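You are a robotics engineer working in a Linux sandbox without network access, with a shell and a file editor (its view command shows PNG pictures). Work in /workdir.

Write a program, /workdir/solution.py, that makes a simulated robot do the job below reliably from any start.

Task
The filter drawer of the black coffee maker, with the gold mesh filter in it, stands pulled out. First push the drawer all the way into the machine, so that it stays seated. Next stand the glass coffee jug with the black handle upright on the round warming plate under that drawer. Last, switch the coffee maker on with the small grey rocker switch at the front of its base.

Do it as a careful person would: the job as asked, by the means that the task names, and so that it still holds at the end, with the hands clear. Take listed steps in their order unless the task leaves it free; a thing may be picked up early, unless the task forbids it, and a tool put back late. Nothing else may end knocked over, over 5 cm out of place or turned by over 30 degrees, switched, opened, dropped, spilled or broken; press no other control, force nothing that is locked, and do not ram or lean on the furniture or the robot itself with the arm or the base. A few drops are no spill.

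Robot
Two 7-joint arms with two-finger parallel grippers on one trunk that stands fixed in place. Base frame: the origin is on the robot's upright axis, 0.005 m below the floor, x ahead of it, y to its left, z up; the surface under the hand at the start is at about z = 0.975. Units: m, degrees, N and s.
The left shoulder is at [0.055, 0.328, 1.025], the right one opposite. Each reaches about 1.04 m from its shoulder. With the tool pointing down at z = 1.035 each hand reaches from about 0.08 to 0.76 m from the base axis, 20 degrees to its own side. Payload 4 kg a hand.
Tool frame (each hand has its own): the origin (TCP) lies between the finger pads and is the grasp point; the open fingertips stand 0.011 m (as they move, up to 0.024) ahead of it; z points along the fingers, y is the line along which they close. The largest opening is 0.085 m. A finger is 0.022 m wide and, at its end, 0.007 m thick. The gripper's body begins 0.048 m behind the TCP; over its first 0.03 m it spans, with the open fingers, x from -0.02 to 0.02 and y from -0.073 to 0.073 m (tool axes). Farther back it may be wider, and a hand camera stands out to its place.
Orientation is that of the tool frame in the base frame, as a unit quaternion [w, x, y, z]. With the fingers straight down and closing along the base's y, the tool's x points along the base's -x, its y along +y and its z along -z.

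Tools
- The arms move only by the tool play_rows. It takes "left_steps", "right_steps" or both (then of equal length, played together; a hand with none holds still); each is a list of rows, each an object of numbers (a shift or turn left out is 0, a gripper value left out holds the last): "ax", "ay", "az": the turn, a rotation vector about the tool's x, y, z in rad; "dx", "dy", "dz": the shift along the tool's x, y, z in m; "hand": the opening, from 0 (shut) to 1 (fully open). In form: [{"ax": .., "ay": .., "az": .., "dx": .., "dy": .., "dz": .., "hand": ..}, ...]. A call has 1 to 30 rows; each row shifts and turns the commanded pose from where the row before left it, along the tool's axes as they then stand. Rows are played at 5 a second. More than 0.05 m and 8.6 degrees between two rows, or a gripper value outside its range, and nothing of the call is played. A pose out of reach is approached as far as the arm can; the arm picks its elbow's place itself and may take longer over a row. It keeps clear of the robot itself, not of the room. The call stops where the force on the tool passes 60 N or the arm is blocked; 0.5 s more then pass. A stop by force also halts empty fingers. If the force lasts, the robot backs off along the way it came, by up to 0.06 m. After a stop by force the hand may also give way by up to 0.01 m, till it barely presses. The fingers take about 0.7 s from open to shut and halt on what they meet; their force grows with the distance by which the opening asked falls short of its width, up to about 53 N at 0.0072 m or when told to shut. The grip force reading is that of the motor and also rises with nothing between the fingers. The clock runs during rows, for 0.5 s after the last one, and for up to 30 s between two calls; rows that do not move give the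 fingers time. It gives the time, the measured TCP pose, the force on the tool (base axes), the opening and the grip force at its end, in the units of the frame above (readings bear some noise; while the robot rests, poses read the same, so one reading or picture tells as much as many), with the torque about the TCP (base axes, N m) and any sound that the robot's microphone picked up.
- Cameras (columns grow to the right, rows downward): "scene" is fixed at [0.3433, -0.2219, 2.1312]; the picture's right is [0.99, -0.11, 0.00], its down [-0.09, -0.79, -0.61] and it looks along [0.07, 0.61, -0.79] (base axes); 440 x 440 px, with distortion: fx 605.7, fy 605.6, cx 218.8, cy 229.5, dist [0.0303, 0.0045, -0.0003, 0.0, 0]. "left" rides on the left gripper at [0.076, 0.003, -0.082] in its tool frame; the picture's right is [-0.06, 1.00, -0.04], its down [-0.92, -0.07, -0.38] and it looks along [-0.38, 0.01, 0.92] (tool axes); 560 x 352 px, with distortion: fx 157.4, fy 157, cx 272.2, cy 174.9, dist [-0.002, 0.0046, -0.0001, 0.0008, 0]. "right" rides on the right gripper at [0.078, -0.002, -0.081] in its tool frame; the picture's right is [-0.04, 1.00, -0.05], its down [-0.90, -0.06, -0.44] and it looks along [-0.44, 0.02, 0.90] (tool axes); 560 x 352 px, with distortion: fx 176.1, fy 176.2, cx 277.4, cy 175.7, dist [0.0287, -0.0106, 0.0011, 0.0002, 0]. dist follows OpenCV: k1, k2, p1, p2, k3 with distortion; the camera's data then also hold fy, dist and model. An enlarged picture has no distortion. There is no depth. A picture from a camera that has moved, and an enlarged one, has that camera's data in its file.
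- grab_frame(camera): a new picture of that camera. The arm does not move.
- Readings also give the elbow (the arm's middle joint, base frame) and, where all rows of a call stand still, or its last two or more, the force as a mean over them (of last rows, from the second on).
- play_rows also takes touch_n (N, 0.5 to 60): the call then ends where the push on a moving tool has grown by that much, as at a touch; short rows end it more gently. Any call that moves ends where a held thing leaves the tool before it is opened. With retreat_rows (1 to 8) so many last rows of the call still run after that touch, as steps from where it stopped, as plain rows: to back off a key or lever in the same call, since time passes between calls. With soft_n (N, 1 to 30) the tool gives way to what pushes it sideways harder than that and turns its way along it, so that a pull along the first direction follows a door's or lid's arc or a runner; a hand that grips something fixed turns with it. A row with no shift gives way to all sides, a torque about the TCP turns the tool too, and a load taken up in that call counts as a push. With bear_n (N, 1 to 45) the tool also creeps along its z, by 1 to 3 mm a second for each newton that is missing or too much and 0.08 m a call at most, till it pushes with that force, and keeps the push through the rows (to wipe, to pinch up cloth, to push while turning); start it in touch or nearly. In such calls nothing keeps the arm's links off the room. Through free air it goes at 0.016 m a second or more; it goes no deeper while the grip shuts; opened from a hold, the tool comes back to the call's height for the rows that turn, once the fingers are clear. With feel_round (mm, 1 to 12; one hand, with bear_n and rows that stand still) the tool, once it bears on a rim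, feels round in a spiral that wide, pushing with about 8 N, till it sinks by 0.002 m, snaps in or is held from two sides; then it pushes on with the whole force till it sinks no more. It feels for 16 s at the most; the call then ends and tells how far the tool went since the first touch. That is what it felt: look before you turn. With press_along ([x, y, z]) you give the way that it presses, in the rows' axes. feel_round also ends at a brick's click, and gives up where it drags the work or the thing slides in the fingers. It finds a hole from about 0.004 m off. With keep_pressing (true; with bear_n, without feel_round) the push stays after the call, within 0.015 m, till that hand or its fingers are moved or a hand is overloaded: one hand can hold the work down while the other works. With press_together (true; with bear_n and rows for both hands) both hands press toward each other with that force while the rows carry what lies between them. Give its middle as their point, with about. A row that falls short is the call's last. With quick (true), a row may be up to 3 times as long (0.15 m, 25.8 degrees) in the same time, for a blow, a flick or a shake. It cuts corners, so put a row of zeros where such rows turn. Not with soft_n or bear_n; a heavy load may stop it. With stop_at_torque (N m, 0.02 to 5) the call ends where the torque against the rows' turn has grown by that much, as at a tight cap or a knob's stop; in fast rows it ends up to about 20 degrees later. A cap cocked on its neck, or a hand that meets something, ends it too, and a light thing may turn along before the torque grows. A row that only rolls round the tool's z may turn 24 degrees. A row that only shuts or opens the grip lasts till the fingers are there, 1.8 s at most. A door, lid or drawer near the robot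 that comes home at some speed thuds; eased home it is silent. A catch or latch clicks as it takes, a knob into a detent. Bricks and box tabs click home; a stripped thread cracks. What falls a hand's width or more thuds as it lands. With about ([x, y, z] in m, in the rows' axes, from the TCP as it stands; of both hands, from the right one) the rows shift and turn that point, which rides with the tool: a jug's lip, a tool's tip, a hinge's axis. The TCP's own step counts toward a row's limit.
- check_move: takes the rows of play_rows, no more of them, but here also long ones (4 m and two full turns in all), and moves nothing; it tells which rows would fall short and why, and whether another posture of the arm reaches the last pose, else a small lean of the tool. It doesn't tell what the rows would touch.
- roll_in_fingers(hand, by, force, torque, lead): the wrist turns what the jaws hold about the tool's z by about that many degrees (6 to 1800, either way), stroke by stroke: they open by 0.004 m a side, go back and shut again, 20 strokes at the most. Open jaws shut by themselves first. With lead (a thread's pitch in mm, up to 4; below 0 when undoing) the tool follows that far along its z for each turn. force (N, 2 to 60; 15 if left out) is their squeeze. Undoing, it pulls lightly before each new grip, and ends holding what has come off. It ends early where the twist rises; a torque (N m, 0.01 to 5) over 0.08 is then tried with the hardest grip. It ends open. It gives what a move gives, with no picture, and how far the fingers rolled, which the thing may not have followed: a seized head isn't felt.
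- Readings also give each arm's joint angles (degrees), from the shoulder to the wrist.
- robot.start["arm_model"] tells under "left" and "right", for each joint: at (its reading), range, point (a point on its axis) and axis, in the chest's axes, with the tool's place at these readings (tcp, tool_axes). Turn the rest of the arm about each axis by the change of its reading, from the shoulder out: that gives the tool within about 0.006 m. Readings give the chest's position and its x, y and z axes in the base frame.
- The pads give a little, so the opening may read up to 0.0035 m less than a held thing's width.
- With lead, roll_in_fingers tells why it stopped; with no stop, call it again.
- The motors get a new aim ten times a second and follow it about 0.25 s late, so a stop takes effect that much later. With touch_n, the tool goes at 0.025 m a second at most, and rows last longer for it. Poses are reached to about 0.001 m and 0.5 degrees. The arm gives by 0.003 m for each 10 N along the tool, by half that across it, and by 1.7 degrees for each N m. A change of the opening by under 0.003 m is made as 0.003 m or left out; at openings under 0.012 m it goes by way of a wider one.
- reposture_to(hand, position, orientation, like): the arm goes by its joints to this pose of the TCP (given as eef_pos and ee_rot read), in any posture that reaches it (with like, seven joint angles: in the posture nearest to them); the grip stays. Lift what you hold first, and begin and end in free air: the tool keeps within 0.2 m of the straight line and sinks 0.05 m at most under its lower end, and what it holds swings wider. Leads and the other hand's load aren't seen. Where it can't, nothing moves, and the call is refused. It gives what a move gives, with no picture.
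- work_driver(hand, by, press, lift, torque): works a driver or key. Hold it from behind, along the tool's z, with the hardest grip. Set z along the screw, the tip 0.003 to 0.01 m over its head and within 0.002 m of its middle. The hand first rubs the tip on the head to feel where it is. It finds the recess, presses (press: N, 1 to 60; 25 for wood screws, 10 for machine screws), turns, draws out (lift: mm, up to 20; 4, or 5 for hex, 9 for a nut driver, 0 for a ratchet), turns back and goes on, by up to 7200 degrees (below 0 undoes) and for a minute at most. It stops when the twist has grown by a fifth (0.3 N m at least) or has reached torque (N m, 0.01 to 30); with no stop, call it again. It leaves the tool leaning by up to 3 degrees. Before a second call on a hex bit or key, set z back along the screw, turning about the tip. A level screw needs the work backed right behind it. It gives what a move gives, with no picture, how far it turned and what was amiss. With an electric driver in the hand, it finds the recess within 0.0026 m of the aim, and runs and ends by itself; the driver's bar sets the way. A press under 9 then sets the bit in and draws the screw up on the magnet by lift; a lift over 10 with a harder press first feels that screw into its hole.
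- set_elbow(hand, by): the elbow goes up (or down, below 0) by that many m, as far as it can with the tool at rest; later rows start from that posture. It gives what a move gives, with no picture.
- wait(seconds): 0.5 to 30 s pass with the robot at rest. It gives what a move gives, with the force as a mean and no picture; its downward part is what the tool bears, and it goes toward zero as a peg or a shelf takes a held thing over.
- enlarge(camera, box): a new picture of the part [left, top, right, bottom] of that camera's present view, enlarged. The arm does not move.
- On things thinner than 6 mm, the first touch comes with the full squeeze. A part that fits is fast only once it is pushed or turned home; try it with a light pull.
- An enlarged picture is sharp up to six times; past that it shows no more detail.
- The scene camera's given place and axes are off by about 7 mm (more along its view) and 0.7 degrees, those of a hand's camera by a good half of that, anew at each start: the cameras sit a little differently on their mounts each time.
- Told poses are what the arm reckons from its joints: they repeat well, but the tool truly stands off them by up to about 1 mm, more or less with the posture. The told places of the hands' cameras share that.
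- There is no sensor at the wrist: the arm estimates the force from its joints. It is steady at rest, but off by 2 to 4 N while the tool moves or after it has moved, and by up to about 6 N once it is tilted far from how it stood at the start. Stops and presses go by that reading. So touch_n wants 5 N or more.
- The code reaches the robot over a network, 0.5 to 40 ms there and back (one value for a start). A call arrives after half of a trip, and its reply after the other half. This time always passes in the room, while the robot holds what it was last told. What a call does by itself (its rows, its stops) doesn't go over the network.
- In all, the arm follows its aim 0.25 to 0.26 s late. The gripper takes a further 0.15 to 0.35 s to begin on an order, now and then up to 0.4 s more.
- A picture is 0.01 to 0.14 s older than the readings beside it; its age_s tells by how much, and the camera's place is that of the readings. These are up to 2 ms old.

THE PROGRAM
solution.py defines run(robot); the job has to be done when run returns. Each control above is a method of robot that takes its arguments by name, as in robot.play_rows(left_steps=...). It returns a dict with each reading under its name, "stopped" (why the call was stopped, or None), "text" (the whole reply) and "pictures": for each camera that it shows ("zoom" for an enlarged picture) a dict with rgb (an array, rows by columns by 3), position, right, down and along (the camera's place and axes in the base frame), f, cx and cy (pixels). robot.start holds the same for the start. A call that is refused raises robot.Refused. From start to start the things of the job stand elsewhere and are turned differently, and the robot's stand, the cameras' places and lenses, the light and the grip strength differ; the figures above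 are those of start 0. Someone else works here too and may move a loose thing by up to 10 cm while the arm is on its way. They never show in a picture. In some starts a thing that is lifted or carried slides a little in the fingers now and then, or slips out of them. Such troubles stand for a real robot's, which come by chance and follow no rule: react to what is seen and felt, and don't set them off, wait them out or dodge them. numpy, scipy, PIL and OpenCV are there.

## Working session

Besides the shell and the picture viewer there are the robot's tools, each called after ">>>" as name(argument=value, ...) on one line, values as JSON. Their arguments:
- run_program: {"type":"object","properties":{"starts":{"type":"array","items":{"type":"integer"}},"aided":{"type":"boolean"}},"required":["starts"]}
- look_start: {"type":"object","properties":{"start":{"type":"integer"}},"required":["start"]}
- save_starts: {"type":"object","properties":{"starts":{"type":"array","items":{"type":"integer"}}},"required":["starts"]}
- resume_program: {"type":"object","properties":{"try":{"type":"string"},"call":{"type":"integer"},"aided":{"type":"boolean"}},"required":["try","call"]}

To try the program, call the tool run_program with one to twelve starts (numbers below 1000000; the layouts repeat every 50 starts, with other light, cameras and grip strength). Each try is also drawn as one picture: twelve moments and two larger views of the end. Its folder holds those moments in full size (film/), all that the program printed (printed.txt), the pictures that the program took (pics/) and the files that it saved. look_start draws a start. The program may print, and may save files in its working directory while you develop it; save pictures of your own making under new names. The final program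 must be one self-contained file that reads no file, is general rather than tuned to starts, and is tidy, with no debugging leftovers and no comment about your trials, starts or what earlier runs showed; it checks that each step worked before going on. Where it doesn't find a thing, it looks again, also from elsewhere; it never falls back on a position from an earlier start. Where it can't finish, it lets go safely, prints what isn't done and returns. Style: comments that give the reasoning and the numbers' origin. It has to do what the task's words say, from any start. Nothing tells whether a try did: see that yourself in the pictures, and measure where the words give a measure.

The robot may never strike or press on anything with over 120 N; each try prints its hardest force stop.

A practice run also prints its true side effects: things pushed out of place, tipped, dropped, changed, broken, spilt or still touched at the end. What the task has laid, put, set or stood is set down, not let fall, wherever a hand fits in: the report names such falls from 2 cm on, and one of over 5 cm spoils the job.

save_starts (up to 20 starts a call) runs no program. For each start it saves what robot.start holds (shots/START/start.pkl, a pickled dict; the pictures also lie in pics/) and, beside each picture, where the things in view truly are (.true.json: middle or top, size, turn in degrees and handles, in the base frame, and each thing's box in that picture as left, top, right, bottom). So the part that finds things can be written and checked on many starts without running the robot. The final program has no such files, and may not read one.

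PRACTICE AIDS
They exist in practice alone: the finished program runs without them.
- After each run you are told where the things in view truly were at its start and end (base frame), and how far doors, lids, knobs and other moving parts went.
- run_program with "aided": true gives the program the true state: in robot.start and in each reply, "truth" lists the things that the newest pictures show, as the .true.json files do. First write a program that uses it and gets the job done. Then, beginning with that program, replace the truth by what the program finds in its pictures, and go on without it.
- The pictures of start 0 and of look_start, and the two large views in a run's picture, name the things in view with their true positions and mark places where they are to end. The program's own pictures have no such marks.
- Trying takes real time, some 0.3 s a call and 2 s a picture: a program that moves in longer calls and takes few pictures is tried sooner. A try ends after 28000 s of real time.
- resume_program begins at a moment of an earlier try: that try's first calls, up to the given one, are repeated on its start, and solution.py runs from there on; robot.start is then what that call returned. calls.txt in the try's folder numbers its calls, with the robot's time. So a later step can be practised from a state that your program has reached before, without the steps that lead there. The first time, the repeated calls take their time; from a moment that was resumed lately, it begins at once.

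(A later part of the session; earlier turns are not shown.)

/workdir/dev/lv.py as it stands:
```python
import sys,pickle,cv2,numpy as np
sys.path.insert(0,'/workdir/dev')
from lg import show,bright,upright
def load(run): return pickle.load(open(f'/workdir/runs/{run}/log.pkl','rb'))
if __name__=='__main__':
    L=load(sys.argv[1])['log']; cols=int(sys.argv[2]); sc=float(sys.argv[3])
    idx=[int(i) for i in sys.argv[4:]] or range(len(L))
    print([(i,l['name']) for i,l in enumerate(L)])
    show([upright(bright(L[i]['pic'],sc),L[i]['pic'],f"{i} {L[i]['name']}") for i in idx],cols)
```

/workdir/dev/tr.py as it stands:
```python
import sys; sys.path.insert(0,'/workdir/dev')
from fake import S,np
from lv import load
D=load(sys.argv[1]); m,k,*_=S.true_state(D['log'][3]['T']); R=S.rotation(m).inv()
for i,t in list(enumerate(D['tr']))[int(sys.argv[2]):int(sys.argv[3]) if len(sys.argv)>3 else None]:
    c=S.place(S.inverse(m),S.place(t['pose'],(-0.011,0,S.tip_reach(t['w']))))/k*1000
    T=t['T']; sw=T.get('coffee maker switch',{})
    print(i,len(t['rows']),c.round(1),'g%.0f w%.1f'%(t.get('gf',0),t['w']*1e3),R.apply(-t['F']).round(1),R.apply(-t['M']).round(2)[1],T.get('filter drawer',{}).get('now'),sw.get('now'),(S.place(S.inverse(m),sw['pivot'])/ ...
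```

>>> run_program(starts=[13,1,19,37,24,6], aided=true)

```text
start 13: the program ran to its end; ended at 254 s after 226 calls; force stops 0; side effects: none; picture: runs/022_start13/film.png
truly, at the start (base frame, m): filter drawer middle [0.621, 0.448, 1.241], slid to 0.1286 (shut 0.0, open 0.134); coffee carafe middle [0.533, 0.459, 1.058], turned 103.0 degrees; coffee maker switch middle [0.679, 0.446, 1.004], turned to -12.0 degrees (shut -12.0, open 12.0); floral pot lid middle [0.536, 0.141, 1.094], turned -92.0 degrees; dishwasher latch middle [0.338, -0.329, 0.862], slid to 0.0 (shut 0.0, open 0.059); glass turntable plate middle [0.544, -0.104, 1.058], turned -92.0 degrees; glass turntable plate middle [0.544, -0.1, 1.047], turned -92.0 degrees; mesh coffee filter middle [0.644, 0.448, 1.257], turned -92.0 degrees; plastic bowl lid middle [0.727, -0.402, 1.126], turned 88.0 degrees; dishwasher stop button middle [0.313, -0.244, 0.784], slid to -0.0 (shut 0.0, open 0.003); dishwasher hot wash button middle [0.314, -0.208, 0.784], slid to -0.0 (shut 0.0, open 0.003); dish rack middle [0.702, -0.521, 1.062], turned -92.0 degrees; dishwasher heated dry button middle [0.315, -0.171, 0.784], slid to -0.0 (shut 0.0, open 0.003); round storage lid middle [0.664, -0.592, 1.077], turned -92.0 degrees; baking sheet middle [0.548, -0.001, 1.027], turned -90.0 degrees; baking sheet middle [0.546, 0.009, 1.001], turned -94.0 degrees
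truly, at the end (base frame, m): filter drawer middle [0.751, 0.445, 1.241], slid to 0.0 (shut 0.0, open 0.134); coffee carafe middle [0.756, 0.434, 1.101], turned -62.0 degrees; coffee maker switch middle [0.681, 0.448, 1.005], turned to 11.8 degrees (shut -12.0, open 12.0); water tank middle [0.774, 0.32, 1.128], turned -92.0 degrees; coffee maker middle [0.81, 0.404, 1.165], turned -92.0 degrees; dishwasher latch middle [0.338, -0.329, 0.862], slid to 0.0 (shut 0.0, open 0.059); floral pot lid middle [0.536, 0.141, 1.094], turned -92.0 degrees; glass turntable plate middle [0.544, -0.104, 1.058], turned -92.0 degrees; glass turntable plate middle [0.544, -0.1, 1.047], turned -92.0 degrees; little wooden sign middle [0.816, 0.162, 1.075], turned -92.0 degrees; plastic bowl lid middle [0.727, -0.402, 1.126], turned 88.0 degrees; dishwasher stop button middle [0.313, -0.244, 0.784], slid to -0.0 (shut 0.0, open 0.003); dishwasher hot wash button middle [0.314, -0.208, 0.784], slid to -0.0 (shut 0.0, open 0.003); vase of yellow flowers middle [0.901, 0.163, 1.131], turned -92.0 degrees; dish rack middle [0.702, -0.521, 1.062], turned -92.0 degrees; dishwasher heated dry button middle [0.315, -0.171, 0.784], slid to -0.0 (shut 0.0, open 0.003)
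truly, parts that move: filter drawer slides from 0 (shut) to 134 (open) mm: 128.6 at the start, -0 to 128.6 on the way, 0 at the end; coffee maker switch turns from -12 (shut) to 12 (open) degrees: -12 at the start, -12 to 12 on the way, 11.8 at the end; dishwasher latch slides from 0 (shut) to 59 (open) mm: 0 at the start, 0 to 0 on the way, 0 at the end; dishwasher stop button slides from 0 (shut) to 3 (open) mm: -0 at the start, -0 to -0 on the way, -0 at the end; dishwasher hot wash button slides from 0 (shut) to 3 (open) mm: -0 at the start, -0 to -0 on the way, -0 at the end; dishwasher heated dry button slides from 0 (shut) to 3 (open) mm: -0 at the start, -0 to -0 on the way, -0 at the end; towel drawer slides from 0 (shut) to 407 (open) mm: 0 at the start, 0 to 0 on the way, 0 at the end
press 10 [1.  3.9 5.7]
no way 0; way 0 7.8 swing [-0.22 -0.02] (7, 180, 90) 180 195
Trying again: the jug has been moved
no way 0; no way 0; way 0 5.6  [-0.35 -0.03] (7, 330, 90) -115 260
w 6.8 36N tilt 5 z -5; w 6.8 36N tilt 5 z -4; STOP stopped in row 4 (left hand): the force on the tool changed by as much as was asked; the c
no way 0; way 0 1.8  [-0.18  0.01] (14, 0, 90) -50 210
w 14.9 36N tilt 1 z 12; w 14.9 36N tilt 0 z 12; press 6 [0.8 1.8 4. ]
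way 0 3.6 swing 210 210 (14, 180, 39)
w 14.9 36N tilt 0 z 13; w 14.9 36N tilt 0 z 57; press 8 [0.5 2.5 3.8]
way 0 0.4  (array([ 94., -41., 166.]), array([0.75, 0.05, 0.66]), 22)
STOP stopped in row 1 (left hand): the held thing left the tool; the commanded pose is now the 
least link gap 0.051

start 1: the program ran to its end; ended at 184 s after 185 calls; force stops 0; side effects: none; picture: runs/022_start1/film.png
truly, at the start (base frame, m): filter drawer middle [0.569, 0.513, 1.075], slid to 0.0997 (shut 0.0, open 0.117); coffee carafe middle [0.456, 0.437, 0.915], turned -75.0 degrees; warming plate top [0.691, 0.522, 0.887], turned -86.0 degrees; coffee maker switch middle [0.606, 0.516, 0.867], turned to -12.0 degrees (shut -12.0, open 12.0); glass turntable plate middle [0.54, 0.025, 0.915], turned -86.0 degrees; glass turntable plate middle [0.539, 0.029, 0.905], turned -86.0 degrees; mesh coffee filter middle [0.588, 0.514, 1.089], turned -86.0 degrees; floral pot lid middle [0.51, 0.24, 0.949], turned -86.0 degrees; baking sheet middle [0.533, 0.115, 0.888], turned -84.0 degrees; baking sheet middle [0.533, 0.119, 0.877], turned -86.0 degrees; baking sheet middle [0.531, 0.124, 0.865], turned -88.0 degrees; drying mat middle [0.557, 0.1, 0.851], turned -86.0 degrees
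truly, at the end (base frame, m): filter drawer middle [0.675, 0.522, 1.075], slid to 0.0 (shut 0.0, open 0.117); coffee carafe middle [0.677, 0.52, 0.952], turned -82.0 degrees; warming plate top [0.698, 0.522, 0.887], turned -88.0 degrees; coffee maker switch middle [0.613, 0.52, 0.868], turned to 12.0 degrees (shut -12.0, open 12.0); water tank middle [0.703, 0.414, 0.976], turned -88.0 degrees; mesh coffee filter middle [0.695, 0.522, 1.089], turned -88.0 degrees; coffee maker middle [0.729, 0.49, 1.009], turned -88.0 degrees; floral pot lid middle [0.51, 0.24, 0.949], turned -86.0 degrees; little wooden sign middle [0.752, 0.281, 0.94], turned -86.0 degrees; towel drawer middle [0.513, 0.35, 0.664], slid to 0.0 (shut 0.0, open 0.356); glass turntable plate middle [0.54, 0.025, 0.915], turned -86.0 degrees; glass turntable plate middle [0.539, 0.029, 0.905], turned -86.0 degrees; vase of yellow flowers middle [0.826, 0.289, 0.985], turned -86.0 degrees; baking sheet middle [0.533, 0.115, 0.888], turned -84.0 degrees; coffee maker cord middle [0.88, 0.354, 0.883]; baking sheet middle [0.533, 0.119, 0.877], turned -86.0 degrees
truly, parts that move: filter drawer slides from 0 (shut) to 117 (open) mm: 99.7 at the start, -0 to 99.7 on the way, 0 at the end; coffee maker switch turns from -12 (shut) to 12 (open) degrees: -12 at the start, -12 to 12 on the way, 12 at the end; cup cupboard left door turns from 0 (shut) to 86 (open) degrees: 0 at the start, 0 to 0 on the way, 0 at the end; towel drawer slides from 0 (shut) to 356 (open) mm: 0 at the start, 0 to 0 on the way, 0 at the end
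press 12 [-0.5  2.4  3.9]
no way 0; way 0 4.0  [-0.18  0.01] (12, 0, 90) 19 210
w 12.9 47N tilt 1 z 10; w 12.9 46N tilt 5 z -2; press 7 [1.4 3.4 4.6]
way 0 5.3  210 187 (12, 180, 45)
w 12.9 46N tilt 0 z 10; w 12.9 47N tilt 0 z 49; press 9 [1.1 1.9 3.7]
way 0 3.0 swing (array([ 126.,  -31., -159.]), array([0.69, 0.5 , 0.52]), 36)
STOP stopped in row 3 (left hand): the held thing left the tool; the commanded pose is now the 
STOP stopped in row 1 (left hand): the held thing left the tool; the commanded pose is now the 
no way 0; least link gap 0.027

start 19: the program ran to its end; ended at 266 s after 253 calls; force stops 0; side effects: none; picture: runs/022_start19/film.png
truly, at the start (base frame, m): filter drawer middle [0.569, 0.531, 1.06], slid to 0.1107 (shut 0.0, open 0.115); coffee carafe middle [0.503, 0.535, 0.902], turned -149.0 degrees; warming plate top [0.702, 0.542, 0.874], turned -85.0 degrees; coffee maker switch middle [0.619, 0.535, 0.855], turned to -12.0 degrees (shut -12.0, open 12.0); mesh coffee filter middle [0.589, 0.533, 1.073], turned -85.0 degrees; glass turntable plate middle [0.559, 0.053, 0.899], turned -85.0 degrees; glass turntable plate middle [0.559, 0.056, 0.889], turned -85.0 degrees; baking sheet middle [0.552, 0.143, 0.873], turned -85.0 degrees; baking sheet middle [0.551, 0.142, 0.861], turned -84.0 degrees; baking sheet middle [0.551, 0.147, 0.851], turned -87.0 degrees; floral pot lid middle [0.527, 0.262, 0.93], turned -85.0 degrees; drying mat middle [0.576, 0.126, 0.84], turned -85.0 degrees; stemless wine glass middle [0.735, -0.076, 0.892], turned -85.0 degrees; plastic bowl lid middle [0.745, -0.19, 0.96], turned 93.0 degrees; cup cupboard right door middle [0.65, 0.072, 1.586], turned to 0.0 degrees (shut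 0.0, open 100.0)
truly, at the end (base frame, m): filter drawer middle [0.689, 0.541, 1.06], slid to 0.0 (shut 0.0, open 0.115); coffee carafe middle [0.691, 0.538, 0.939], turned -81.0 degrees; warming plate top [0.711, 0.541, 0.874], turned -88.0 degrees; coffee maker switch middle [0.628, 0.538, 0.856], turned to 12.0 degrees (shut -12.0, open 12.0); mesh coffee filter middle [0.708, 0.541, 1.073], turned -88.0 degrees; water tank middle [0.717, 0.434, 0.962], turned -88.0 degrees; coffee maker middle [0.742, 0.509, 0.994], turned -88.0 degrees; floral pot lid middle [0.527, 0.262, 0.93], turned -85.0 degrees; little wooden sign middle [0.765, 0.306, 0.919], turned -85.0 degrees; glass turntable plate middle [0.559, 0.053, 0.899], turned -85.0 degrees; glass turntable plate middle [0.559, 0.056, 0.889], turned -85.0 degrees; vase of yellow flowers middle [0.837, 0.315, 0.974], turned -85.0 degrees; baking sheet middle [0.552, 0.143, 0.873], turned -85.0 degrees; baking sheet middle [0.551, 0.142, 0.861], turned -84.0 degrees; towel drawer middle [0.529, 0.372, 0.655], slid to 0.0 (shut 0.0, open 0.351); baking sheet middle [0.551, 0.147, 0.851], turned -87.0 degrees
truly, parts that move: filter drawer slides from 0 (shut) to 115 (open) mm: 110.7 at the start, -0 to 110.7 on the way, 0 at the end; coffee maker switch turns from -12 (shut) to 12 (open) degrees: -12 at the start, -12 to 12 on the way, 12 at the end; cup cupboard right door turns from 0 (shut) to 100 (open) degrees: 0 at the start, 0 to 0 on the way, 0 at the end; cup cupboard left door turns from 0 (shut) to 86 (open) degrees: 0 at the start, 0 to 0 on the way, 0 at the end; towel drawer slides from 0 (shut) to 351 (open) mm: 0 at the start, 0 to 0 on the way, 0 at the end
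press 8 [2.5 4.5 6.6]
no way 0; no way 0; way 0 5.9  [-0.2  -0.03] (6, 180, 90) 44 160
w 7.2 32N tilt 0 z 13; w 7.2 32N tilt 0 z 13; press 6 [0.2 0.7 4.7]
no way 0; way 0 4.0 swing [-0.18  0.01] (12, 180, 90) 50 210
Trying again: the jug has been moved
no way 0; no way 0; way 0 9.5 swing [-0.35 -0.03] (6, 150, 90) -258 260
w 7.2 32N tilt 1 z 13; w 7.2 31N tilt 1 z 13; press 7 [0.2 1.9 5. ]
no way 0; way 0 4.2  [-0.18  0.01] (12, 180, 90) -49 210
w 12.5 32N tilt 0 z 14; w 12.5 32N tilt 0 z 12; press 8 [1.3 3.4 4.6]
way 0 4.6  210 187 (12, 180, 45)
w 12.7 32N tilt 1 z 10; w 12.7 32N tilt 0 z 49; press 9 [1.7 2.3 5.7]
way 0 3.5 swing (array([-136.,   29., -147.]), array([ 0.61, -0.63,  0.48]), 47)
STOP stopped in row 1 (left hand): the held thing left the tool; the commanded pose is now the 
STOP stopped in row 1 (left hand): the held thing left the tool; the commanded pose is now the 
least link gap 0.018

start 37: the program ran to its end; ended at 390 s after 439 calls; force stops 1, the hardest at 122 N; side effects: none; picture: runs/022_start37/film.png
truly, at the start (base frame, m): filter drawer middle [0.858, -0.139, 1.232], slid to 0.1277 (shut 0.0, open 0.133); coffee carafe middle [0.695, -0.018, 1.051], turned -55.0 degrees; coffee maker switch middle [0.902, -0.176, 0.997], turned to -12.0 degrees (shut -12.0, open 12.0); baking sheet middle [0.53, -0.447, 1.018], turned -128.0 degrees; glass turntable plate middle [0.466, -0.526, 1.048], turned -129.0 degrees; glass turntable plate middle [0.468, -0.523, 1.037], turned -129.0 degrees; baking sheet middle [0.533, -0.444, 1.005], turned -129.0 degrees; baking sheet middle [0.535, -0.441, 0.993], turned -131.0 degrees; floral pot lid middle [0.608, -0.328, 1.084], turned -129.0 degrees; drying mat middle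 [0.537, -0.479, 0.979], turned -129.0 degrees; dishwasher latch middle [0.165, -0.58, 0.856], slid to 0.0 (shut 0.0, open 0.059)
truly, at the end (base frame, m): filter drawer middle [0.977, -0.224, 1.232], slid to 0.0001 (shut 0.0, open 0.133); coffee carafe middle [0.969, -0.234, 1.093], turned -104.0 degrees; coffee maker switch middle [0.927, -0.175, 0.998], turned to 12.0 degrees (shut -12.0, open 12.0); water tank middle [0.909, -0.331, 1.12], turned -135.0 degrees; coffee maker middle [0.992, -0.294, 1.157], turned -135.0 degrees; floral pot lid middle [0.608, -0.328, 1.084], turned -129.0 degrees; little wooden sign middle [0.838, -0.482, 1.071], turned -129.0 degrees; towel drawer middle [0.696, -0.239, 0.766], slid to 0.0 (shut 0.0, open 0.404); vase of yellow flowers middle [0.905, -0.533, 1.126], turned -129.0 degrees; baking sheet middle [0.535, -0.441, 0.993], turned -131.0 degrees; baking sheet middle [0.533, -0.444, 1.005], turned -129.0 degrees; baking sheet middle [0.53, -0.447, 1.018], turned -128.0 degrees; coffee maker cord middle [1.0, -0.522, 1.015]
truly, parts that move: filter drawer slides from 0 (shut) to 133 (open) mm: 127.7 at the start, -0 to 127.7 on the way, 0.1 at the end; coffee maker switch turns from -12 (shut) to 12 (open) degrees: -12 at the start, -12 to 12 on the way, 12 at the end; dishwasher latch slides from 0 (shut) to 59 (open) mm: 0 at the start, 0 to 0 on the way, 0 at the end; towel drawer slides from 0 (shut) to 404 (open) mm: 0 at the start, 0 to 0 on the way, 0 at the end
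way 0 3.1 swing
press 12 [-2.3 -2.6 -1. ]
way 0 3.4  (0.0, 0, -24)
way 0 2.1  20 30
press 12 [2.7 2.8 3.3]
press 8 [1.3 3.4 5.1]
way 0 2.7  (0.0, 15, -24)
no way 0; way 0 10.7  [-0.18  0.01] (7, 180, 45) -44 210
w 7.6 86N tilt 0 z 10; w 7.6 86N tilt 1 z 9; press 4 [2.1 2.5 5. ]
no way 0; way 0 2.5  [-0.22  0.01] (14, 180, 55) -6 210
w 14.8 85N tilt 0 z 10; w 14.8 86N tilt 0 z 11; press 7 [1.1 2.2 4.2]
way 0 2.1  210 210 (14, 180, 30)
w 14.4 86N tilt 0 z 10; w 14.4 85N tilt 0 z 55; press 8 [1.4 3.3 5.6]
way 0 0.6  (array([ -86.,   41., -166.]), array([0.75, 0.05, 0.66]), 21)
STOP stopped in row 1 (right hand): the arm was blocked (hand on something outside); the comman
STOP stopped in row 1 (right hand): the arm was blocked; the commanded pose is now the measured
STOP stopped in row 2 (right hand): the held thing left the tool; the commanded pose is now the
STOP stopped in row 3 (right hand): the force on the tool passed its limit at 122 N (the readin
way 0 1.6  (array([ -99.,   41., -150.]), array([ 0.75, -0.12,  0.65]), 22)
STOP stopped in row 1 (right hand): the arm was blocked (hand on something outside); the comman
STOP stopped in row 3 (right hand): the arm was blocked (hand on something outside); the comman
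STOP stopped in row 1 (right hand): the arm was blocked (hand on something outside); the comman
STOP stopped in row 1 (right hand): the held thing left the tool; the commanded pose is now the
least link gap -0.012

start 24: the program ran to its end; ended at 185 s after 183 calls; force stops 0; side effects: none; picture: runs/022_start24/film.png
truly, at the start (base frame, m): filter drawer middle [0.549, 0.442, 1.09], slid to 0.1083 (shut 0.0, open 0.117); coffee carafe middle [0.434, 0.394, 0.93], turned -11.0 degrees; warming plate top [0.68, 0.441, 0.902], turned -90.0 degrees; coffee maker switch middle [0.595, 0.441, 0.882], turned to -12.0 degrees (shut -12.0, open 12.0); mesh coffee filter middle [0.568, 0.441, 1.103], turned -90.0 degrees; glass turntable plate middle [0.49, -0.043, 0.929], turned -90.0 degrees; glass turntable plate middle [0.49, -0.039, 0.919], turned -90.0 degrees; floral pot lid middle [0.477, 0.172, 0.96], turned -91.0 degrees; baking sheet middle [0.491, 0.047, 0.902], turned -89.0 degrees; baking sheet middle [0.491, 0.051, 0.89], turned -90.0 degrees; baking sheet middle [0.49, 0.056, 0.879], turned -93.0 degrees; drying mat middle [0.513, 0.031, 0.866], turned -90.0 degrees; water tank middle [0.681, 0.332, 0.991], turned -90.0 degrees
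truly, at the end (base frame, m): filter drawer middle [0.661, 0.441, 1.09], slid to 0.0 (shut 0.0, open 0.117); coffee carafe middle [0.663, 0.436, 0.967], turned -84.0 degrees; coffee maker switch middle [0.599, 0.442, 0.883], turned to 12.0 degrees (shut -12.0, open 12.0); mesh coffee filter middle [0.68, 0.44, 1.103], turned -91.0 degrees; water tank middle [0.683, 0.332, 0.991], turned -91.0 degrees; coffee maker middle [0.713, 0.406, 1.023], turned -91.0 degrees; floral pot lid middle [0.477, 0.172, 0.96], turned -91.0 degrees; little wooden sign middle [0.721, 0.196, 0.945], turned -90.0 degrees; glass turntable plate middle [0.49, -0.043, 0.929], turned -90.0 degrees; glass turntable plate middle [0.49, -0.039, 0.919], turned -90.0 degrees; vase of yellow flowers middle [0.796, 0.198, 0.997], turned -90.0 degrees; baking sheet middle [0.491, 0.047, 0.902], turned -89.0 degrees; baking sheet middle [0.491, 0.051, 0.89], turned -90.0 degrees; baking sheet middle [0.49, 0.056, 0.879], turned -93.0 degrees; towel drawer middle [0.489, 0.284, 0.679], slid to 0.0 (shut 0.0, open 0.356); drying mat middle [0.513, 0.031, 0.866], turned -90.0 degrees
truly, parts that move: filter drawer slides from 0 (shut) to 117 (open) mm: 108.3 at the start, -0 to 108.3 on the way, 0 at the end; coffee maker switch turns from -12 (shut) to 12 (open) degrees: -12 at the start, -12 to 12 on the way, 12 at the end; cup cupboard left door turns from 0 (shut) to 86 (open) degrees: 0 at the start, 0 to 0 on the way, 0 at the end; towel drawer slides from 0 (shut) to 356 (open) mm: 0 at the start, 0 to 0 on the way, 0 at the end
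way 0 2.0 swing
press 10 [1.5 4.  6. ]
no way 0; way 0 3.3  [-0.18  0.01] (12, 0, 90) -50 210
w 13.1 0N tilt 0 z 0; w 12.9 68N tilt 0 z 0; STOP stopped in row 3 (left hand): the force on the tool changed by as much as was asked; the c
way 0 5.3  210 187 (12, 180, 45)
w 12.9 68N tilt 0 z 11; w 12.9 68N tilt 0 z 51; press 10 [-0.3  2.6  4.5]
way 0 2.5  (array([ 115.,  -30., -171.]), array([0.78, 0.37, 0.5 ]), 31)
way 0 3.1 swing (array([ 107.,  -30., -171.]), array([0.83, 0.26, 0.5 ]), 31)
STOP stopped in row 1 (left hand): the held thing left the tool; the commanded pose is now the 
least link gap 0.021

start 6: the program ran to its end; ended at 185 s after 177 calls; force stops 0; side effects: none; picture: runs/022_start6/film.png
truly, at the start (base frame, m): filter drawer middle [0.588, 0.469, 1.082], slid to 0.1073 (shut 0.0, open 0.117); coffee carafe middle [0.401, 0.474, 0.923], turned -47.0 degrees; warming plate top [0.718, 0.48, 0.895], turned -85.0 degrees; coffee maker switch middle [0.634, 0.473, 0.876], turned to -12.0 degrees (shut -12.0, open 12.0); mesh coffee filter middle [0.608, 0.471, 1.095], turned -85.0 degrees; glass turntable plate middle [0.575, -0.015, 0.921], turned -85.0 degrees; glass turntable plate middle [0.575, -0.012, 0.911], turned -85.0 degrees; floral pot lid middle [0.542, 0.197, 0.954], turned -85.0 degrees; baking sheet middle [0.567, 0.074, 0.894], turned -84.0 degrees; baking sheet middle [0.567, 0.077, 0.883], turned -85.0 degrees; baking sheet middle [0.567, 0.081, 0.872], turned -87.0 degrees; drying mat middle [0.591, 0.059, 0.86], turned -85.0 degrees; water tank middle [0.729, 0.373, 0.983], turned -85.0 degrees
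truly, at the end (base frame, m): filter drawer middle [0.699, 0.478, 1.082], slid to 0.0 (shut 0.0, open 0.117); coffee carafe middle [0.702, 0.47, 0.96], turned -63.0 degrees; coffee maker switch middle [0.638, 0.474, 0.876], turned to 11.7 degrees (shut -12.0, open 12.0); mesh coffee filter middle [0.719, 0.479, 1.095], turned -86.0 degrees; water tank middle [0.731, 0.372, 0.983], turned -86.0 degrees; coffee maker middle [0.754, 0.448, 1.016], turned -86.0 degrees; floral pot lid middle [0.542, 0.197, 0.954], turned -85.0 degrees; little wooden sign middle [0.782, 0.241, 0.948], turned -85.0 degrees; vase of yellow flowers middle [0.855, 0.251, 0.99], turned -85.0 degrees; glass turntable plate middle [0.575, -0.015, 0.921], turned -85.0 degrees; glass turntable plate middle [0.575, -0.012, 0.911], turned -85.0 degrees; towel drawer middle [0.544, 0.307, 0.673], slid to 0.0 (shut 0.0, open 0.354); baking sheet middle [0.567, 0.074, 0.894], turned -84.0 degrees; baking sheet middle [0.567, 0.077, 0.883], turned -85.0 degrees; baking sheet middle [0.567, 0.081, 0.872], turned -87.0 degrees; coffee maker cord middle [0.908, 0.316, 0.891]
truly, parts that move: filter drawer slides from 0 (shut) to 117 (open) mm: 107.3 at the start, -0 to 107.3 on the way, 0 at the end; coffee maker switch turns from -12 (shut) to 12 (open) degrees: -12 at the start, -12 to 12 on the way, 11.7 at the end; towel drawer slides from 0 (shut) to 354 (open) mm: 0 at the start, 0 to 0 on the way, 0 at the end
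no way 0; press 9 [1.8 3.  5.7]
no way 0; way 0 3.5 swing [-0.18  0.01] (12, 180, 90) -8 210
w 12.8 68N tilt 0 z 11; w 12.8 68N tilt 3 z 4; press 5 [2.1 3.3 3.6]
way 0 2.7  210 203 (12, 180, 39)
w 12.8 67N tilt 0 z 12; w 12.8 68N tilt 0 z 52; press 9 [0.7 2.7 4.3]
way 0 1.4  (array([122., -37., 180.]), array([0.68, 0.42, 0.6 ]), 20)
STOP stopped in row 3 (left hand): the held thing left the tool; the commanded pose is now the 
least link gap 0.044
```

```bash
cd /workdir && export OMP_NUM_THREADS=1; python3 dev/tr.py 022_start37 0 > /tmp/tr.txt; n=$(grep -n "w29.\|w28." /tmp/tr.txt | head -1 | cut -d: -f1); sed -n "$n,\$p" /tmp/tr.txt | cut -c1-130 | head -48; grep -n STOP runs/022_start37/printed.txt | head -3; grep -n "122" runs/022_start37/calls.txt | cut -c1-400 | tail -3
```

```text
254 3 [-140.6  -20.8   86.1] g0 w29.5 [ 1.3  0.2 -0.3] 0.2 0.0 -12.0 [-94.  -1.  20.] 
255 3 [-97.7  -2.4  35. ] g0 w29.5 [ 3.   0.8 -0.4] 0.46 0.0 -12.0 [-94.  -1.  20.] 
256 1 [-97.   -0.8  36.4] g0 w29.5 [ 2.6  1.4 -0.8] 0.34 0.0 -12.0 [-94.  -1.  20.] 
257 1 [-97.   -1.   31.5] g0 w29.5 [2.7 1.3 0.3] 0.41 0.0 -12.0 [-94.  -1.  20.] 
258 1 [-97.   -0.9  31.1] g1 w29.5 [ 3.6  2.4 -4. ] 0.53 -0.0 -12.0 [-94.  -1.  20.] 
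259 1 [-97.2  -1.1  30.9] g3 w29.9 [ 5.3  3.7 -7.4] 0.69 0.0 -12.0 [-94.  -1.  20.] 
260 1 [-97.1  -0.9  30.7] g4 w29.9 [  6.1   5.  -11.5] 0.8 0.0 -12.0 [-94.  -1.  20.] 
261 1 [-97.   -0.7  30.6] g5 w30.2 [  5.7   4.4 -13.8] 0.99 0.0 -12.0 [-94.  -1.  20.] 
262 1 [-97.   -0.5  30.3] g6 w30.2 [  6.5   5.5 -17.5] 1.08 0.0 -12.0 [-94.  -1.  20.] 
263 1 [-96.8  -0.2  30.1] g7 w30.2 [  7.7   6.9 -22.2] 1.09 0.0 -12.0 [-93.  -1.  20.] 
264 1 [-96.6   0.1  30.1] g8 w30.2 [  7.9   7.1 -23.6] 1.12 0.0 -12.0 [-93.  -1.  20.] 
265 1 [-96.3   0.4  30.1] g8 w31.0 [  6.6   7.7 -25.3] 0.97 0.0 -12.0 [-94.  -0.  20.] 
266 1 [-95.8   0.6  30.6] g1 w29.5 [ 2.5  2.7 -1.7] 0.29 -0.0 -12.0 [-94.  -0.  20.] 
267 3 [-94.6   0.6  31.9] g1 w25.9 [ 2.1  0.6 -2.1] 0.63 0.0 -12.0 [-94.  -0.  20.] 
268 1 [-94.5   0.6  32. ] g1 w25.6 [ 3.8  2.7 -1.8] 0.59 0.0 -12.0 [-94.  -0.  20.] 
269 1 [-94.2   1.3  31.7] g2 w25.9 [ 3.1  3.2 -8.5] 0.4 0.0 -12.0 [-93.   1.  20.] 
270 1 [-94.2   1.3  31.5] g3 w25.9 [  3.9   4.1 -12.5] 0.52 0.0 -12.0 [-93.   1.  20.] 
271 1 [-94.1   1.4  31.5] g5 w25.9 [  4.7   5.1 -15.4] 0.6 0.0 -12.0 [-93.   1.  20.] 
272 1 [-93.8   1.8  31.4] g6 w26.3 [  5.2   5.8 -18.9] 0.73 0.0 -12.0 [-93.   1.  20.] 
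273 1 [-93.8   1.8  31.2] g7 w26.3 [  5.5   5.8 -21.6] 0.83 0.0 -12.0 [-93.   1.  20.] 
274 1 [-93.9   1.7  31.1] g8 w26.3 [  6.1   6.5 -24.1] 0.9 0.0 -12.0 [-93.   1.  20.] 
275 1 [-93.7   1.9  31.1] g9 w26.6 [  6.1   6.6 -24.9] 0.91 0.0 -12.0 [-92.   1.  20.] 
276 1 [-93.6   2.1  31.1] g9 w26.6 [  6.1   6.5 -26.5] 0.94 0.0 -12.0 [-92.   1.  20.] 
277 3 [-92.2   2.2  32.5] g10 w22.7 [  5.6   5.5 -26.5] 1.08 0.0 -12.0 [-92.   1.  20.] 
278 1 [-92.2   2.3  32.5] g9 w22.7 [  7.4   6.6 -25.6] 1.03 0.0 -12.0 [-92.   1.  20.] 
279 1 [-92.1   2.4  32.6] g9 w22.7 [  6.    6.2 -26.4] 1.01 0.0 -12.0 [-92.   1.  20.] 
280 3 [-91.    2.8  33.2] g31 w20.9 [  2.5   5.4 -26. ] 0.84 0.0 -9.6 [-92.   1.  20.] 
281 1 [-91.2   2.8  33.3] g30 w20.9 [  3.7   3.7 -25.4] 0.81 0.0 -9.6 [-92.   1.  20.] 
282 1 [-90.9   2.7  33.7] g20 w19.4 [ 3.5  1.7 -2.4] 0.5 0.0 -2.7 [-92.   1.  20.] 
283 3 [-90.6   3.   36.1] g0 w13.3 [ 1.5 -0.2 -0.6] 0.54 0.0 12.0 [-91.   2.  20.] 
284 1 [-90.4   2.9  36.4] g1 w13.3 [5.6 1.9 0.2] 0.52 0.0 12.0 [-91.   2.  20.] 
285 1 [-90.2   3.2  36.4] g0 w13.3 [ 6.4  3.3 -2.7] 0.56 0.0 12.0 [-91.   2.  20.] 
286 1 [-89.7   3.9  36.1] g1 w13.3 [ 5.7  1.6 -6. ] 0.6 0.0 12.0 [-91.   3.  20.] 
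287 1 [-89.6   4.   36. ] g3 w13.7 [  6.7   2.  -10.1] 0.67 0.0 12.0 [-90.   4.  20.] 
288 1 [-89.5   4.3  35.9] g5 w14.0 [  7.4   3.3 -14.1] 0.76 0.0 12.0 [-90.   4.  20.] 
289 1 [-89.6   4.5  35.7] g8 w14.4 [  7.2   3.7 -17.8] 0.81 0.0 12.0 [-90.   4.  20.] 
290 1 [-89.5   4.6  35.6] g9 w14.4 [  7.7   4.1 -20.9] 0.85 0.0 12.0 [-90.   4.  20.] 
291 1 [-89.2   5.   35.7] g9 w13.7 [  7.2   4.  -23.9] 0.81 0.0 12.0 [-90.   5.  20.] 
292 1 [-89.3   5.   35.6] g9 w14.0 [  7.2   4.2 -25.3] 0.83 0.0 12.0 [-90.   5.  20.] 
293 1 [-89.3   5.   35.7] g10 w14.0 [  7.3   4.5 -26.1] 0.84 0.0 12.0 [-90.   5.  20.] 
294 3 [-88.9   5.   36. ] g32 w13.0 [  7.7   4.6 -25. ] 1.06 0.0 12.0 [-90.   5.  20.] 
295 1 [-88.9   5.   36. ] g30 w13.0 [  8.    5.4 -26.8] 0.77 0.0 12.0 [-90.   5.  20.] 
296 3 [-91.6   3.2   4.2] g0 w6.1 [ 1.7  1.1 -1.3] 0.66 0.0001 -12.0 [-81.   9.  20.] 
297 2 [-136.3  -15.2   38.3] g0 w6.1 [1.  0.3 0.5] 0.35 0.0001 -12.0 [-81.   9.  20.] 
298 16 [-143.5  -45.5  160.2] g0 w6.1 [2.3 2.7 0. ] 0.4 0.0001 -12.0 [-81.   9.  20.] 
299 3 [-149.3  -50.   171.5] g0 w85.3 [ 2.5  0.9 -1.4] 0.34 0.0001 -12.0 [-81.   9.  20.] 
300 3 [-144.   -46.1  162.1] g0 w40.7 [ 2.6  0.8 -1.3] 0.35 0.0001 -12.0 [-81.   9.  20.] 
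301 17 [-130.7  -17.    81.6] g0 w40.7 [2.8 0.6 0.9] 0.61 0.0001 -12.0 [-81.   9.  20.] 
15:STOP stopped in row 1 (right hand): the arm was blocked (hand on something outside); the comman
16:STOP stopped in row 1 (right hand): the arm was blocked; the commanded pose is now the measured
17:STOP stopped in row 2 (right hand): the held thing left the tool; the commanded pose is now the
122:122 105.2 s play_rows
139:139 122.1 s play_rows
140:140 122.8 s play_rows
```

```bash
cd /workdir && export OMP_NUM_THREADS=1; python3 dev/tr.py 022_start1 -30 | cut -c1-130 | head -28
```

```text
106 3 [-147.8   29.3   95.6] g0 w44.1 [ 0.7 -1.7 -1.2] 0.03 0.0 -12.0 [-94.   0.  22.] 
107 3 [-101.1   29.4   33.9] g0 w44.1 [-0.2 -0.9 -1.4] -0.06 0.0 -12.0 [-94.   0.  22.] 
108 1 [-101.    30.    32.4] g0 w44.1 [-1.1 -1.5 -1.8] -0.39 0.0 -12.0 [-94.   0.  22.] 
109 1 [-100.7   29.6   28.3] g0 w44.5 [-0.7 -1.1 -3. ] -0.22 0.0 -12.0 [-94.   0.  22.] 
110 1 [-100.8   29.7   28. ] g2 w44.5 [ 2.  -0.2 -8.7] -0.05 -0.0 -12.0 [-94.   0.  22.] 
111 1 [-100.4   30.2   27.7] g3 w44.9 [  4.4   0.6 -14. ] 0.2 0.0 -12.0 [-94.   0.  22.] 
112 1 [-99.4  30.7  28. ] g6 w45.6 [  5.2   0.7 -19.5] 0.26 0.0 -12.0 [-94.   0.  22.] 
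113 1 [-97.6  31.6  27.7] g7 w46.0 [  6.2   0.6 -24.3] 0.41 -0.0 -12.0 [-94.   0.  22.] 
114 1 [-96.4  32.   28.1] g9 w46.4 [  5.9   0.3 -26. ] 0.47 -0.0 -12.0 [-94.   0.  22.] 
115 1 [-96.5  32.   28. ] g10 w46.4 [  5.3   0.1 -27.6] 0.46 0.0 -12.0 [-94.   0.  22.] 
116 3 [-96.7  32.1  29. ] g9 w42.9 [  7.6   1.3 -29. ] 0.54 0.0 -12.0 [-94.   0.  22.] 
117 1 [-95.3  32.7  29. ] g9 w42.9 [  7.5   2.  -29. ] 0.65 0.0 -12.0 [-94.   0.  22.] 
118 3 [-95.   33.2  29.8] g9 w39.4 [  8.5   2.6 -30.9] 0.81 0.0 -7.0 [-94.   0.  22.] 
119 1 [-95.1  33.2  30.5] g8 w35.1 [ 12.7   2.1 -32. ] 0.74 0.0 1.1 [-94.   0.  22.] 
120 3 [-95.5  34.7  31.1] g1 w31.2 [ 3.4 -1.1 -3.3] 0.16 0.0 9.0 [-94.   0.  22.] 
121 1 [-95.3  34.5  31.5] g1 w31.6 [ 4.8  0.6 -3.9] 0.06 0.0 12.0 [-94.   0.  22.] 
122 1 [-94.1  35.4  30.9] g2 w32.0 [ 5.9 -0.  -9.8] 0.12 -0.0 12.0 [-91.   1.  22.] 
123 1 [-94.1  35.5  30.5] g5 w32.4 [  6.2   0.6 -16.2] 0.17 0.0 12.0 [-91.   1.  22.] 
124 1 [-94.2  35.4  30.2] g8 w33.1 [  9.8   3.4 -24.4] 0.24 0.0 12.0 [-91.   1.  22.] 
125 1 [-94.3  35.4  30. ] g9 w33.5 [ 10.2   3.8 -27.7] 0.29 0.0 12.0 [-91.   1.  22.] 
126 3 [-93.5  35.9  30.6] g18 w31.2 [  8.2   1.8 -28. ] 0.12 0.0 12.0 [-91.   1.  22.] 
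127 1 [-94.   35.5  30.4] g16 w30.8 [ 12.4   3.6 -28.5] 0.09 0.0 12.0 [-91.   1.  22.] 
128 3 [-94.3  35.4  30.4] g25 w30.0 [ 13.1   4.3 -28.9] 0.2 0.0 12.0 [-91.   1.  22.] 
129 1 [-94.2  35.9  30.7] g22 w29.6 [ 14.2   5.7 -29.4] -0.02 0.0 12.0 [-91.   1.  22.] 
130 3 [-94.6  36.2  31.2] g36 w27.7 [ 14.9   3.9 -30.3] -0.09 0.0 12.0 [-91.   1.  22.] 
131 1 [-93.4  36.9  31.2] g25 w26.5 [ 15.3   3.9 -31.1] -0.01 0.0 12.0 [-90.   2.  22.] 
132 1 [-93.5  36.9  31.3] g25 w26.5 [ 15.1   3.4 -23.2] -0.09 0.0 12.0 [-89.   2.  22.] 
133 1 [-93.4  37.   31.4] g25 w26.5 [ 12.1   2.2 -15.8] -0.12 0.0 12.0 [-89.   2.  22.] 
```

```bash
cd /workdir && export OMP_NUM_THREADS=1; python3 dev/tr.py 022_start24 0 > /tmp/tr2.txt; n=$(grep -n "w39.\|w38." /tmp/tr2.txt | head -1 | cut -d: -f1); sed -n "$n,\$p" /tmp/tr2.txt | cut -c1-130 | head -30; echo; awk 'NR<=215 && (NR%7==1)' /tmp/tr.txt | cut -c1-110
```

```text
0 11 [-439.4 -443.1  286.8] g0 w85.3 [ 3.6  1.1 -0.5] 0.53 0.1277 -12.0 [-93.  -1.  20.] 
7 1 [-240.7  -12.5  293.8] g68 w0.0 [ 1.7  0.2 -0.8] 0.18 0.1277 -12.0 [-93.  -1.  20.] 
14 1 [-223.6  -12.7  294. ] g67 w0.0 [ 4.1  0.8 -1.8] 0.44 0.1183 -12.0 [-93.  -1.  20.] 
21 1 [-214.4  -12.9  286.3] g67 w0.0 [ 3.3  0.1 -1.6] 0.49 0.1046 -12.0 [-93.  -1.  20.] 
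28 1 [-214.   -12.7  273.3] g67 w0.0 [ 1.6 -1.9 -1.2] 0.18 0.1007 -12.0 [-93.  -1.  20.] 
35 1 [-201.7  -12.4  269.2] g68 w0.0 [ 4.3  0.7 -0.4] 0.4 0.0977 -12.0 [-93.  -1.  20.] 
42 1 [-190.9  -12.8  263.8] g68 w0.0 [2.8 2.1 0.4] 0.5 0.0926 -12.0 [-93.  -1.  20.] 
49 1 [-175.6  -13.   260.6] g66 w0.0 [4.2 0.6 0.4] 0.56 0.0854 -12.0 [-93.  -1.  20.] 
56 1 [-164.   -12.5  255.5] g68 w0.0 [3.4 2.  0.6] 0.32 0.0806 -12.0 [-93.  -1.  20.] 
63 1 [-150.1  -11.9  253.2] g67 w0.0 [4.  0.3 0.5] 0.48 0.067 -12.0 [-93.  -1.  20.] 
70 1 [-137.7  -12.3  248.4] g67 w0.0 [ 3.2  0.4 -0.7] 0.31 0.0541 -12.0 [-93.  -1.  20.] 
77 1 [-137.6  -12.4  236.3] g68 w0.0 [ 3.   0.4 -0.7] 0.35 0.054 -12.0 [-93.  -1.  20.] 
84 1 [-137.5  -12.5  223. ] g67 w0.0 [ 2.1  1.4 -0.2] 0.31 0.054 -12.0 [-93.  -1.  20.] 
91 1 [-128.2  -12.3  213.7] g67 w0.0 [3.6 2.1 0.2] 0.59 0.054 -12.0 [-93.  -1.  20.] 
98 1 [-109.5  -11.8  213.6] g67 w0.0 [ 4.7  1.7 -0.4] 0.43 0.0517 -12.0 [-93.  -1.  20.] 
105 1 [-103.   -11.7  213.7] g67 w0.0 [4.5 2.4 2.1] 0.22 0.0453 -12.0 [-93.  -1.  20.] 
112 3 [-357.  -135.3  230. ] g0 w85.3 [ 1.7 -0.5 -0.5] 0.33 0.0416 -12.0 [-94.  -1.  20.] 
119 1 [-152.   -13.1  292.9] g63 w0.0 [ 1.5  0.7 -0.9] 0.22 0.0416 -12.0 [-94.  -1.  20.] 
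126 1 [-138.5  -14.1  290.4] g63 w0.0 [ 4.4  1.4 -2.3] 0.45 0.0309 -12.0 [-94.  -1.  20.] 
133 1 [-135.2  -13.4  280.7] g64 w0.0 [ 4.3  0.4 -2.6] 0.32 0.022 -12.0 [-94.  -1.  20.] 
140 1 [-134.8  -14.   266.2] g63 w0.0 [ 2.2  1.6 -2. ] 0.26 0.0204 -12.0 [-94.  -1.  20.] 
147 1 [-134.4  -13.2  252.7] g63 w0.0 [ 1.3  1.7 -0.6] 0.23 0.0204 -12.0 [-94.  -1.  20.] 
154 1 [-113.3  -13.4  252.7] g63 w0.0 [1.3 2.6 0. ] 0.34 0.0204 -12.0 [-94.  -1.  20.] 
161 1 [-106.5  -13.7  252.9] g63 w0.0 [ 3.4  0.9 -0.2] 0.5 0.0204 -12.0 [-94.  -1.  20.] 
168 7 [-296.9 -110.4  328.4] g64 w0.0 [ 1.8  2.1 -0.2] 0.3 0.018 -12.0 [-94.  -1.  20.] 
175 1 [-132.   -13.2  292.4] g68 w0.0 [0.9 1.5 0.6] 0.39 0.018 -12.0 [-94.  -1.  20.] 
182 1 [-110.9  -13.7  292.6] g68 w0.0 [ 3.9  0.7 -1.2] 0.43 0.0043 -12.0 [-94.  -1.  20.] 
189 1 [-106.1  -13.5  293.2] g68 w0.0 [ 7.3  1.8 -1.6] 0.3 -0.0 -12.0 [-94.  -1.  20.] 
196 7 [-408.7    8.6  186.2] g0 w50.4 [ 0.7 -0.4 -1.3] 0.29 0.0 -12.0 [-94.  -1.  20.] 
203 11 [-188.4   70.8  152.2] g86 w7.6 [0.3 1.9 1.6] 0.03 0.0 -12.0 [-94.  -1.  20.] 
210 3 [-190.8   68.3  144. ] g0 w50.0 [2.2 1.  0.5] 0.42 0.0 -12.0 [-94.  -1.  20.] sed: -e expression #1, char 1: unknown command: ','
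```

```bash
cd /workdir && n=$(grep -n "w40\." /tmp/tr2.txt | head -1 | cut -d: -f1); sed -n "$n,\$p" /tmp/tr2.txt | cut -c1-130 | head -32
```

```text
96 3 [-160.8  -35.4  177.3] g0 w40.0 [-2.   1.1 -1.8] -0.39 0.0 -12.0 [-94.   0.  22.] 
97 19 [-141.5   22.4  103. ] g0 w40.0 [-1.4  1.1 -1.1] -0.39 0.0 -12.0 [-94.   0.  22.] 
98 7 [-311.5  -53.8  213.8] g0 w40.0 [ 0.2 -0.3 -0.5] 0.03 0.0 -12.0 [-94.   0.  22.] 
99 9 [-138.1   28.3  104.1] g0 w40.0 [-1.2  0.2 -1.7] -0.28 0.0 -12.0 [-94.   0.  22.] 
100 3 [-96.8  27.2  35.5] g0 w40.0 [-1.6  0.6 -2.8] -0.42 0.0 -12.0 [-94.   0.  22.] 
101 1 [-96.6  27.5  36.3] g0 w40.0 [-1.8 -0.3 -2.4] -0.45 0.0 -12.0 [-94.   0.  22.] 
102 1 [-96.3  27.2  30.6] g0 w40.0 [-0.7  1.2 -1.5] -0.04 0.0 -12.0 [-94.   0.  22.] 
103 1 [-96.2  27.1  29.6] g1 w40.5 [ 0.5  2.5 -8. ] -0.09 -0.0 -12.0 [-94.   0.  22.] 
104 1 [-95.5  27.3  29.4] g4 w40.5 [  2.9   2.6 -16. ] 0.05 -0.0 -12.0 [-94.   0.  22.] 
105 1 [-95.2  27.2  29.4] g6 w40.7 [  4.9   3.3 -22.5] 0.3 -0.0 -12.0 [-94.   0.  22.] 
106 1 [-94.5  27.4  29.4] g6 w41.2 [  4.6   3.3 -25.3] 0.28 0.0 -12.0 [-94.   0.  22.] 
107 1 [-93.5  27.5  29.1] g8 w41.6 [  4.1   2.1 -29.7] 0.21 -0.0 -12.0 [-94.   0.  22.] 
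108 3 [-93.6  27.7  30.2] g8 w35.7 [  4.6   3.3 -31.6] 0.0 0.0 -12.0 [-94.   0.  22.] 
109 1 [-91.9  28.4  30.5] g7 w35.7 [  5.9   4.1 -30.1] 0.18 0.0 -12.0 [-94.   0.  22.] 
110 3 [-91.6  28.6  31.1] g7 w31.5 [  8.6   3.7 -31.3] 0.21 0.0 -5.7 [-94.   0.  22.] 
111 1 [-90.9  28.8  31.8] g8 w29.9 [  8.8   5.  -32.9] -0.07 0.0 -0.1 [-94.   0.  22.] 
112 3 [-90.   29.2  32.4] g14 w28.3 [  9.3   3.9 -34.6] -0.18 0.0 12.0 [-94.   0.  22.] 
113 1 [-89.9  29.2  32.4] g14 w28.3 [  9.7   2.1 -34.8] -0.17 0.0 12.0 [-94.   0.  22.] 
114 1 [-90.   29.2  32.3] g14 w28.3 [ 11.1   2.1 -33.6] -0.15 0.0 12.0 [-94.   0.  22.] 
115 1 [-90.   29.2  32.5] g14 w28.3 [  8.1   1.6 -30. ] -0.14 0.0 12.0 [-94.   1.  22.] 
116 3 [-90.   29.4  32.7] g32 w27.1 [  9.6   2.7 -29.8] -0.23 0.0 12.0 [-94.   1.  22.] 
117 1 [-90.4  29.2  32.8] g28 w26.5 [ 12.6   4.1 -33. ] -0.12 0.0 12.0 [-94.   1.  22.] 
118 3 [-91.1  29.2  33.4] g40 w23.9 [ 14.3   4.  -32.1] -0.27 0.0 12.0 [-94.   1.  22.] 
119 1 [-91.6  29.5  33.2] g37 w23.2 [ 13.5   3.5 -33.3] -0.56 0.0 12.0 [-94.   1.  22.] 
120 3 [-88.8  30.2  34.4] g44 w20.0 [ 10.8   0.8 -33.3] -0.42 0.0 12.0 [-89.   1.  22.] 
121 1 [-88.9  30.2  34.6] g41 w19.6 [ 10.3   1.  -25.6] -0.33 0.0 12.0 [-89.   1.  22.] 
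122 1 [-89.5  30.4  35.5] g29 w17.7 [  7.6   2.3 -17.8] -0.19 0.0 12.0 [-89.   1.  22.] 
123 1 [-89.7  30.3  35.5] g20 w17.7 [  6.5   1.5 -11.9] -0.59 0.0 12.0 [-89.   1.  22.] 
124 1 [-89.2  30.6  36.7] g0 w14.5 [-0.5  0.4 -2.7] -0.42 0.0 12.0 [-89.   1.  22.] 
125 2 [-127.9   29.5   92.4] g0 w14.5 [-1.9  1.1 -1.4] -0.47 0.0 12.0 [-89.   1.  22.] 
126 18 [-151.   -52.3  175.2] g0 w14.5 [-0.8  2.7 -2.8] -0.21 0.0 12.0 [-89.   1.  22.] 
127 3 [-160.   -34.5  175.5] g0 w14.5 [-1.7  0.3 -2.7] -0.53 0.0 12.0 [-89.   1.  22.] 
```

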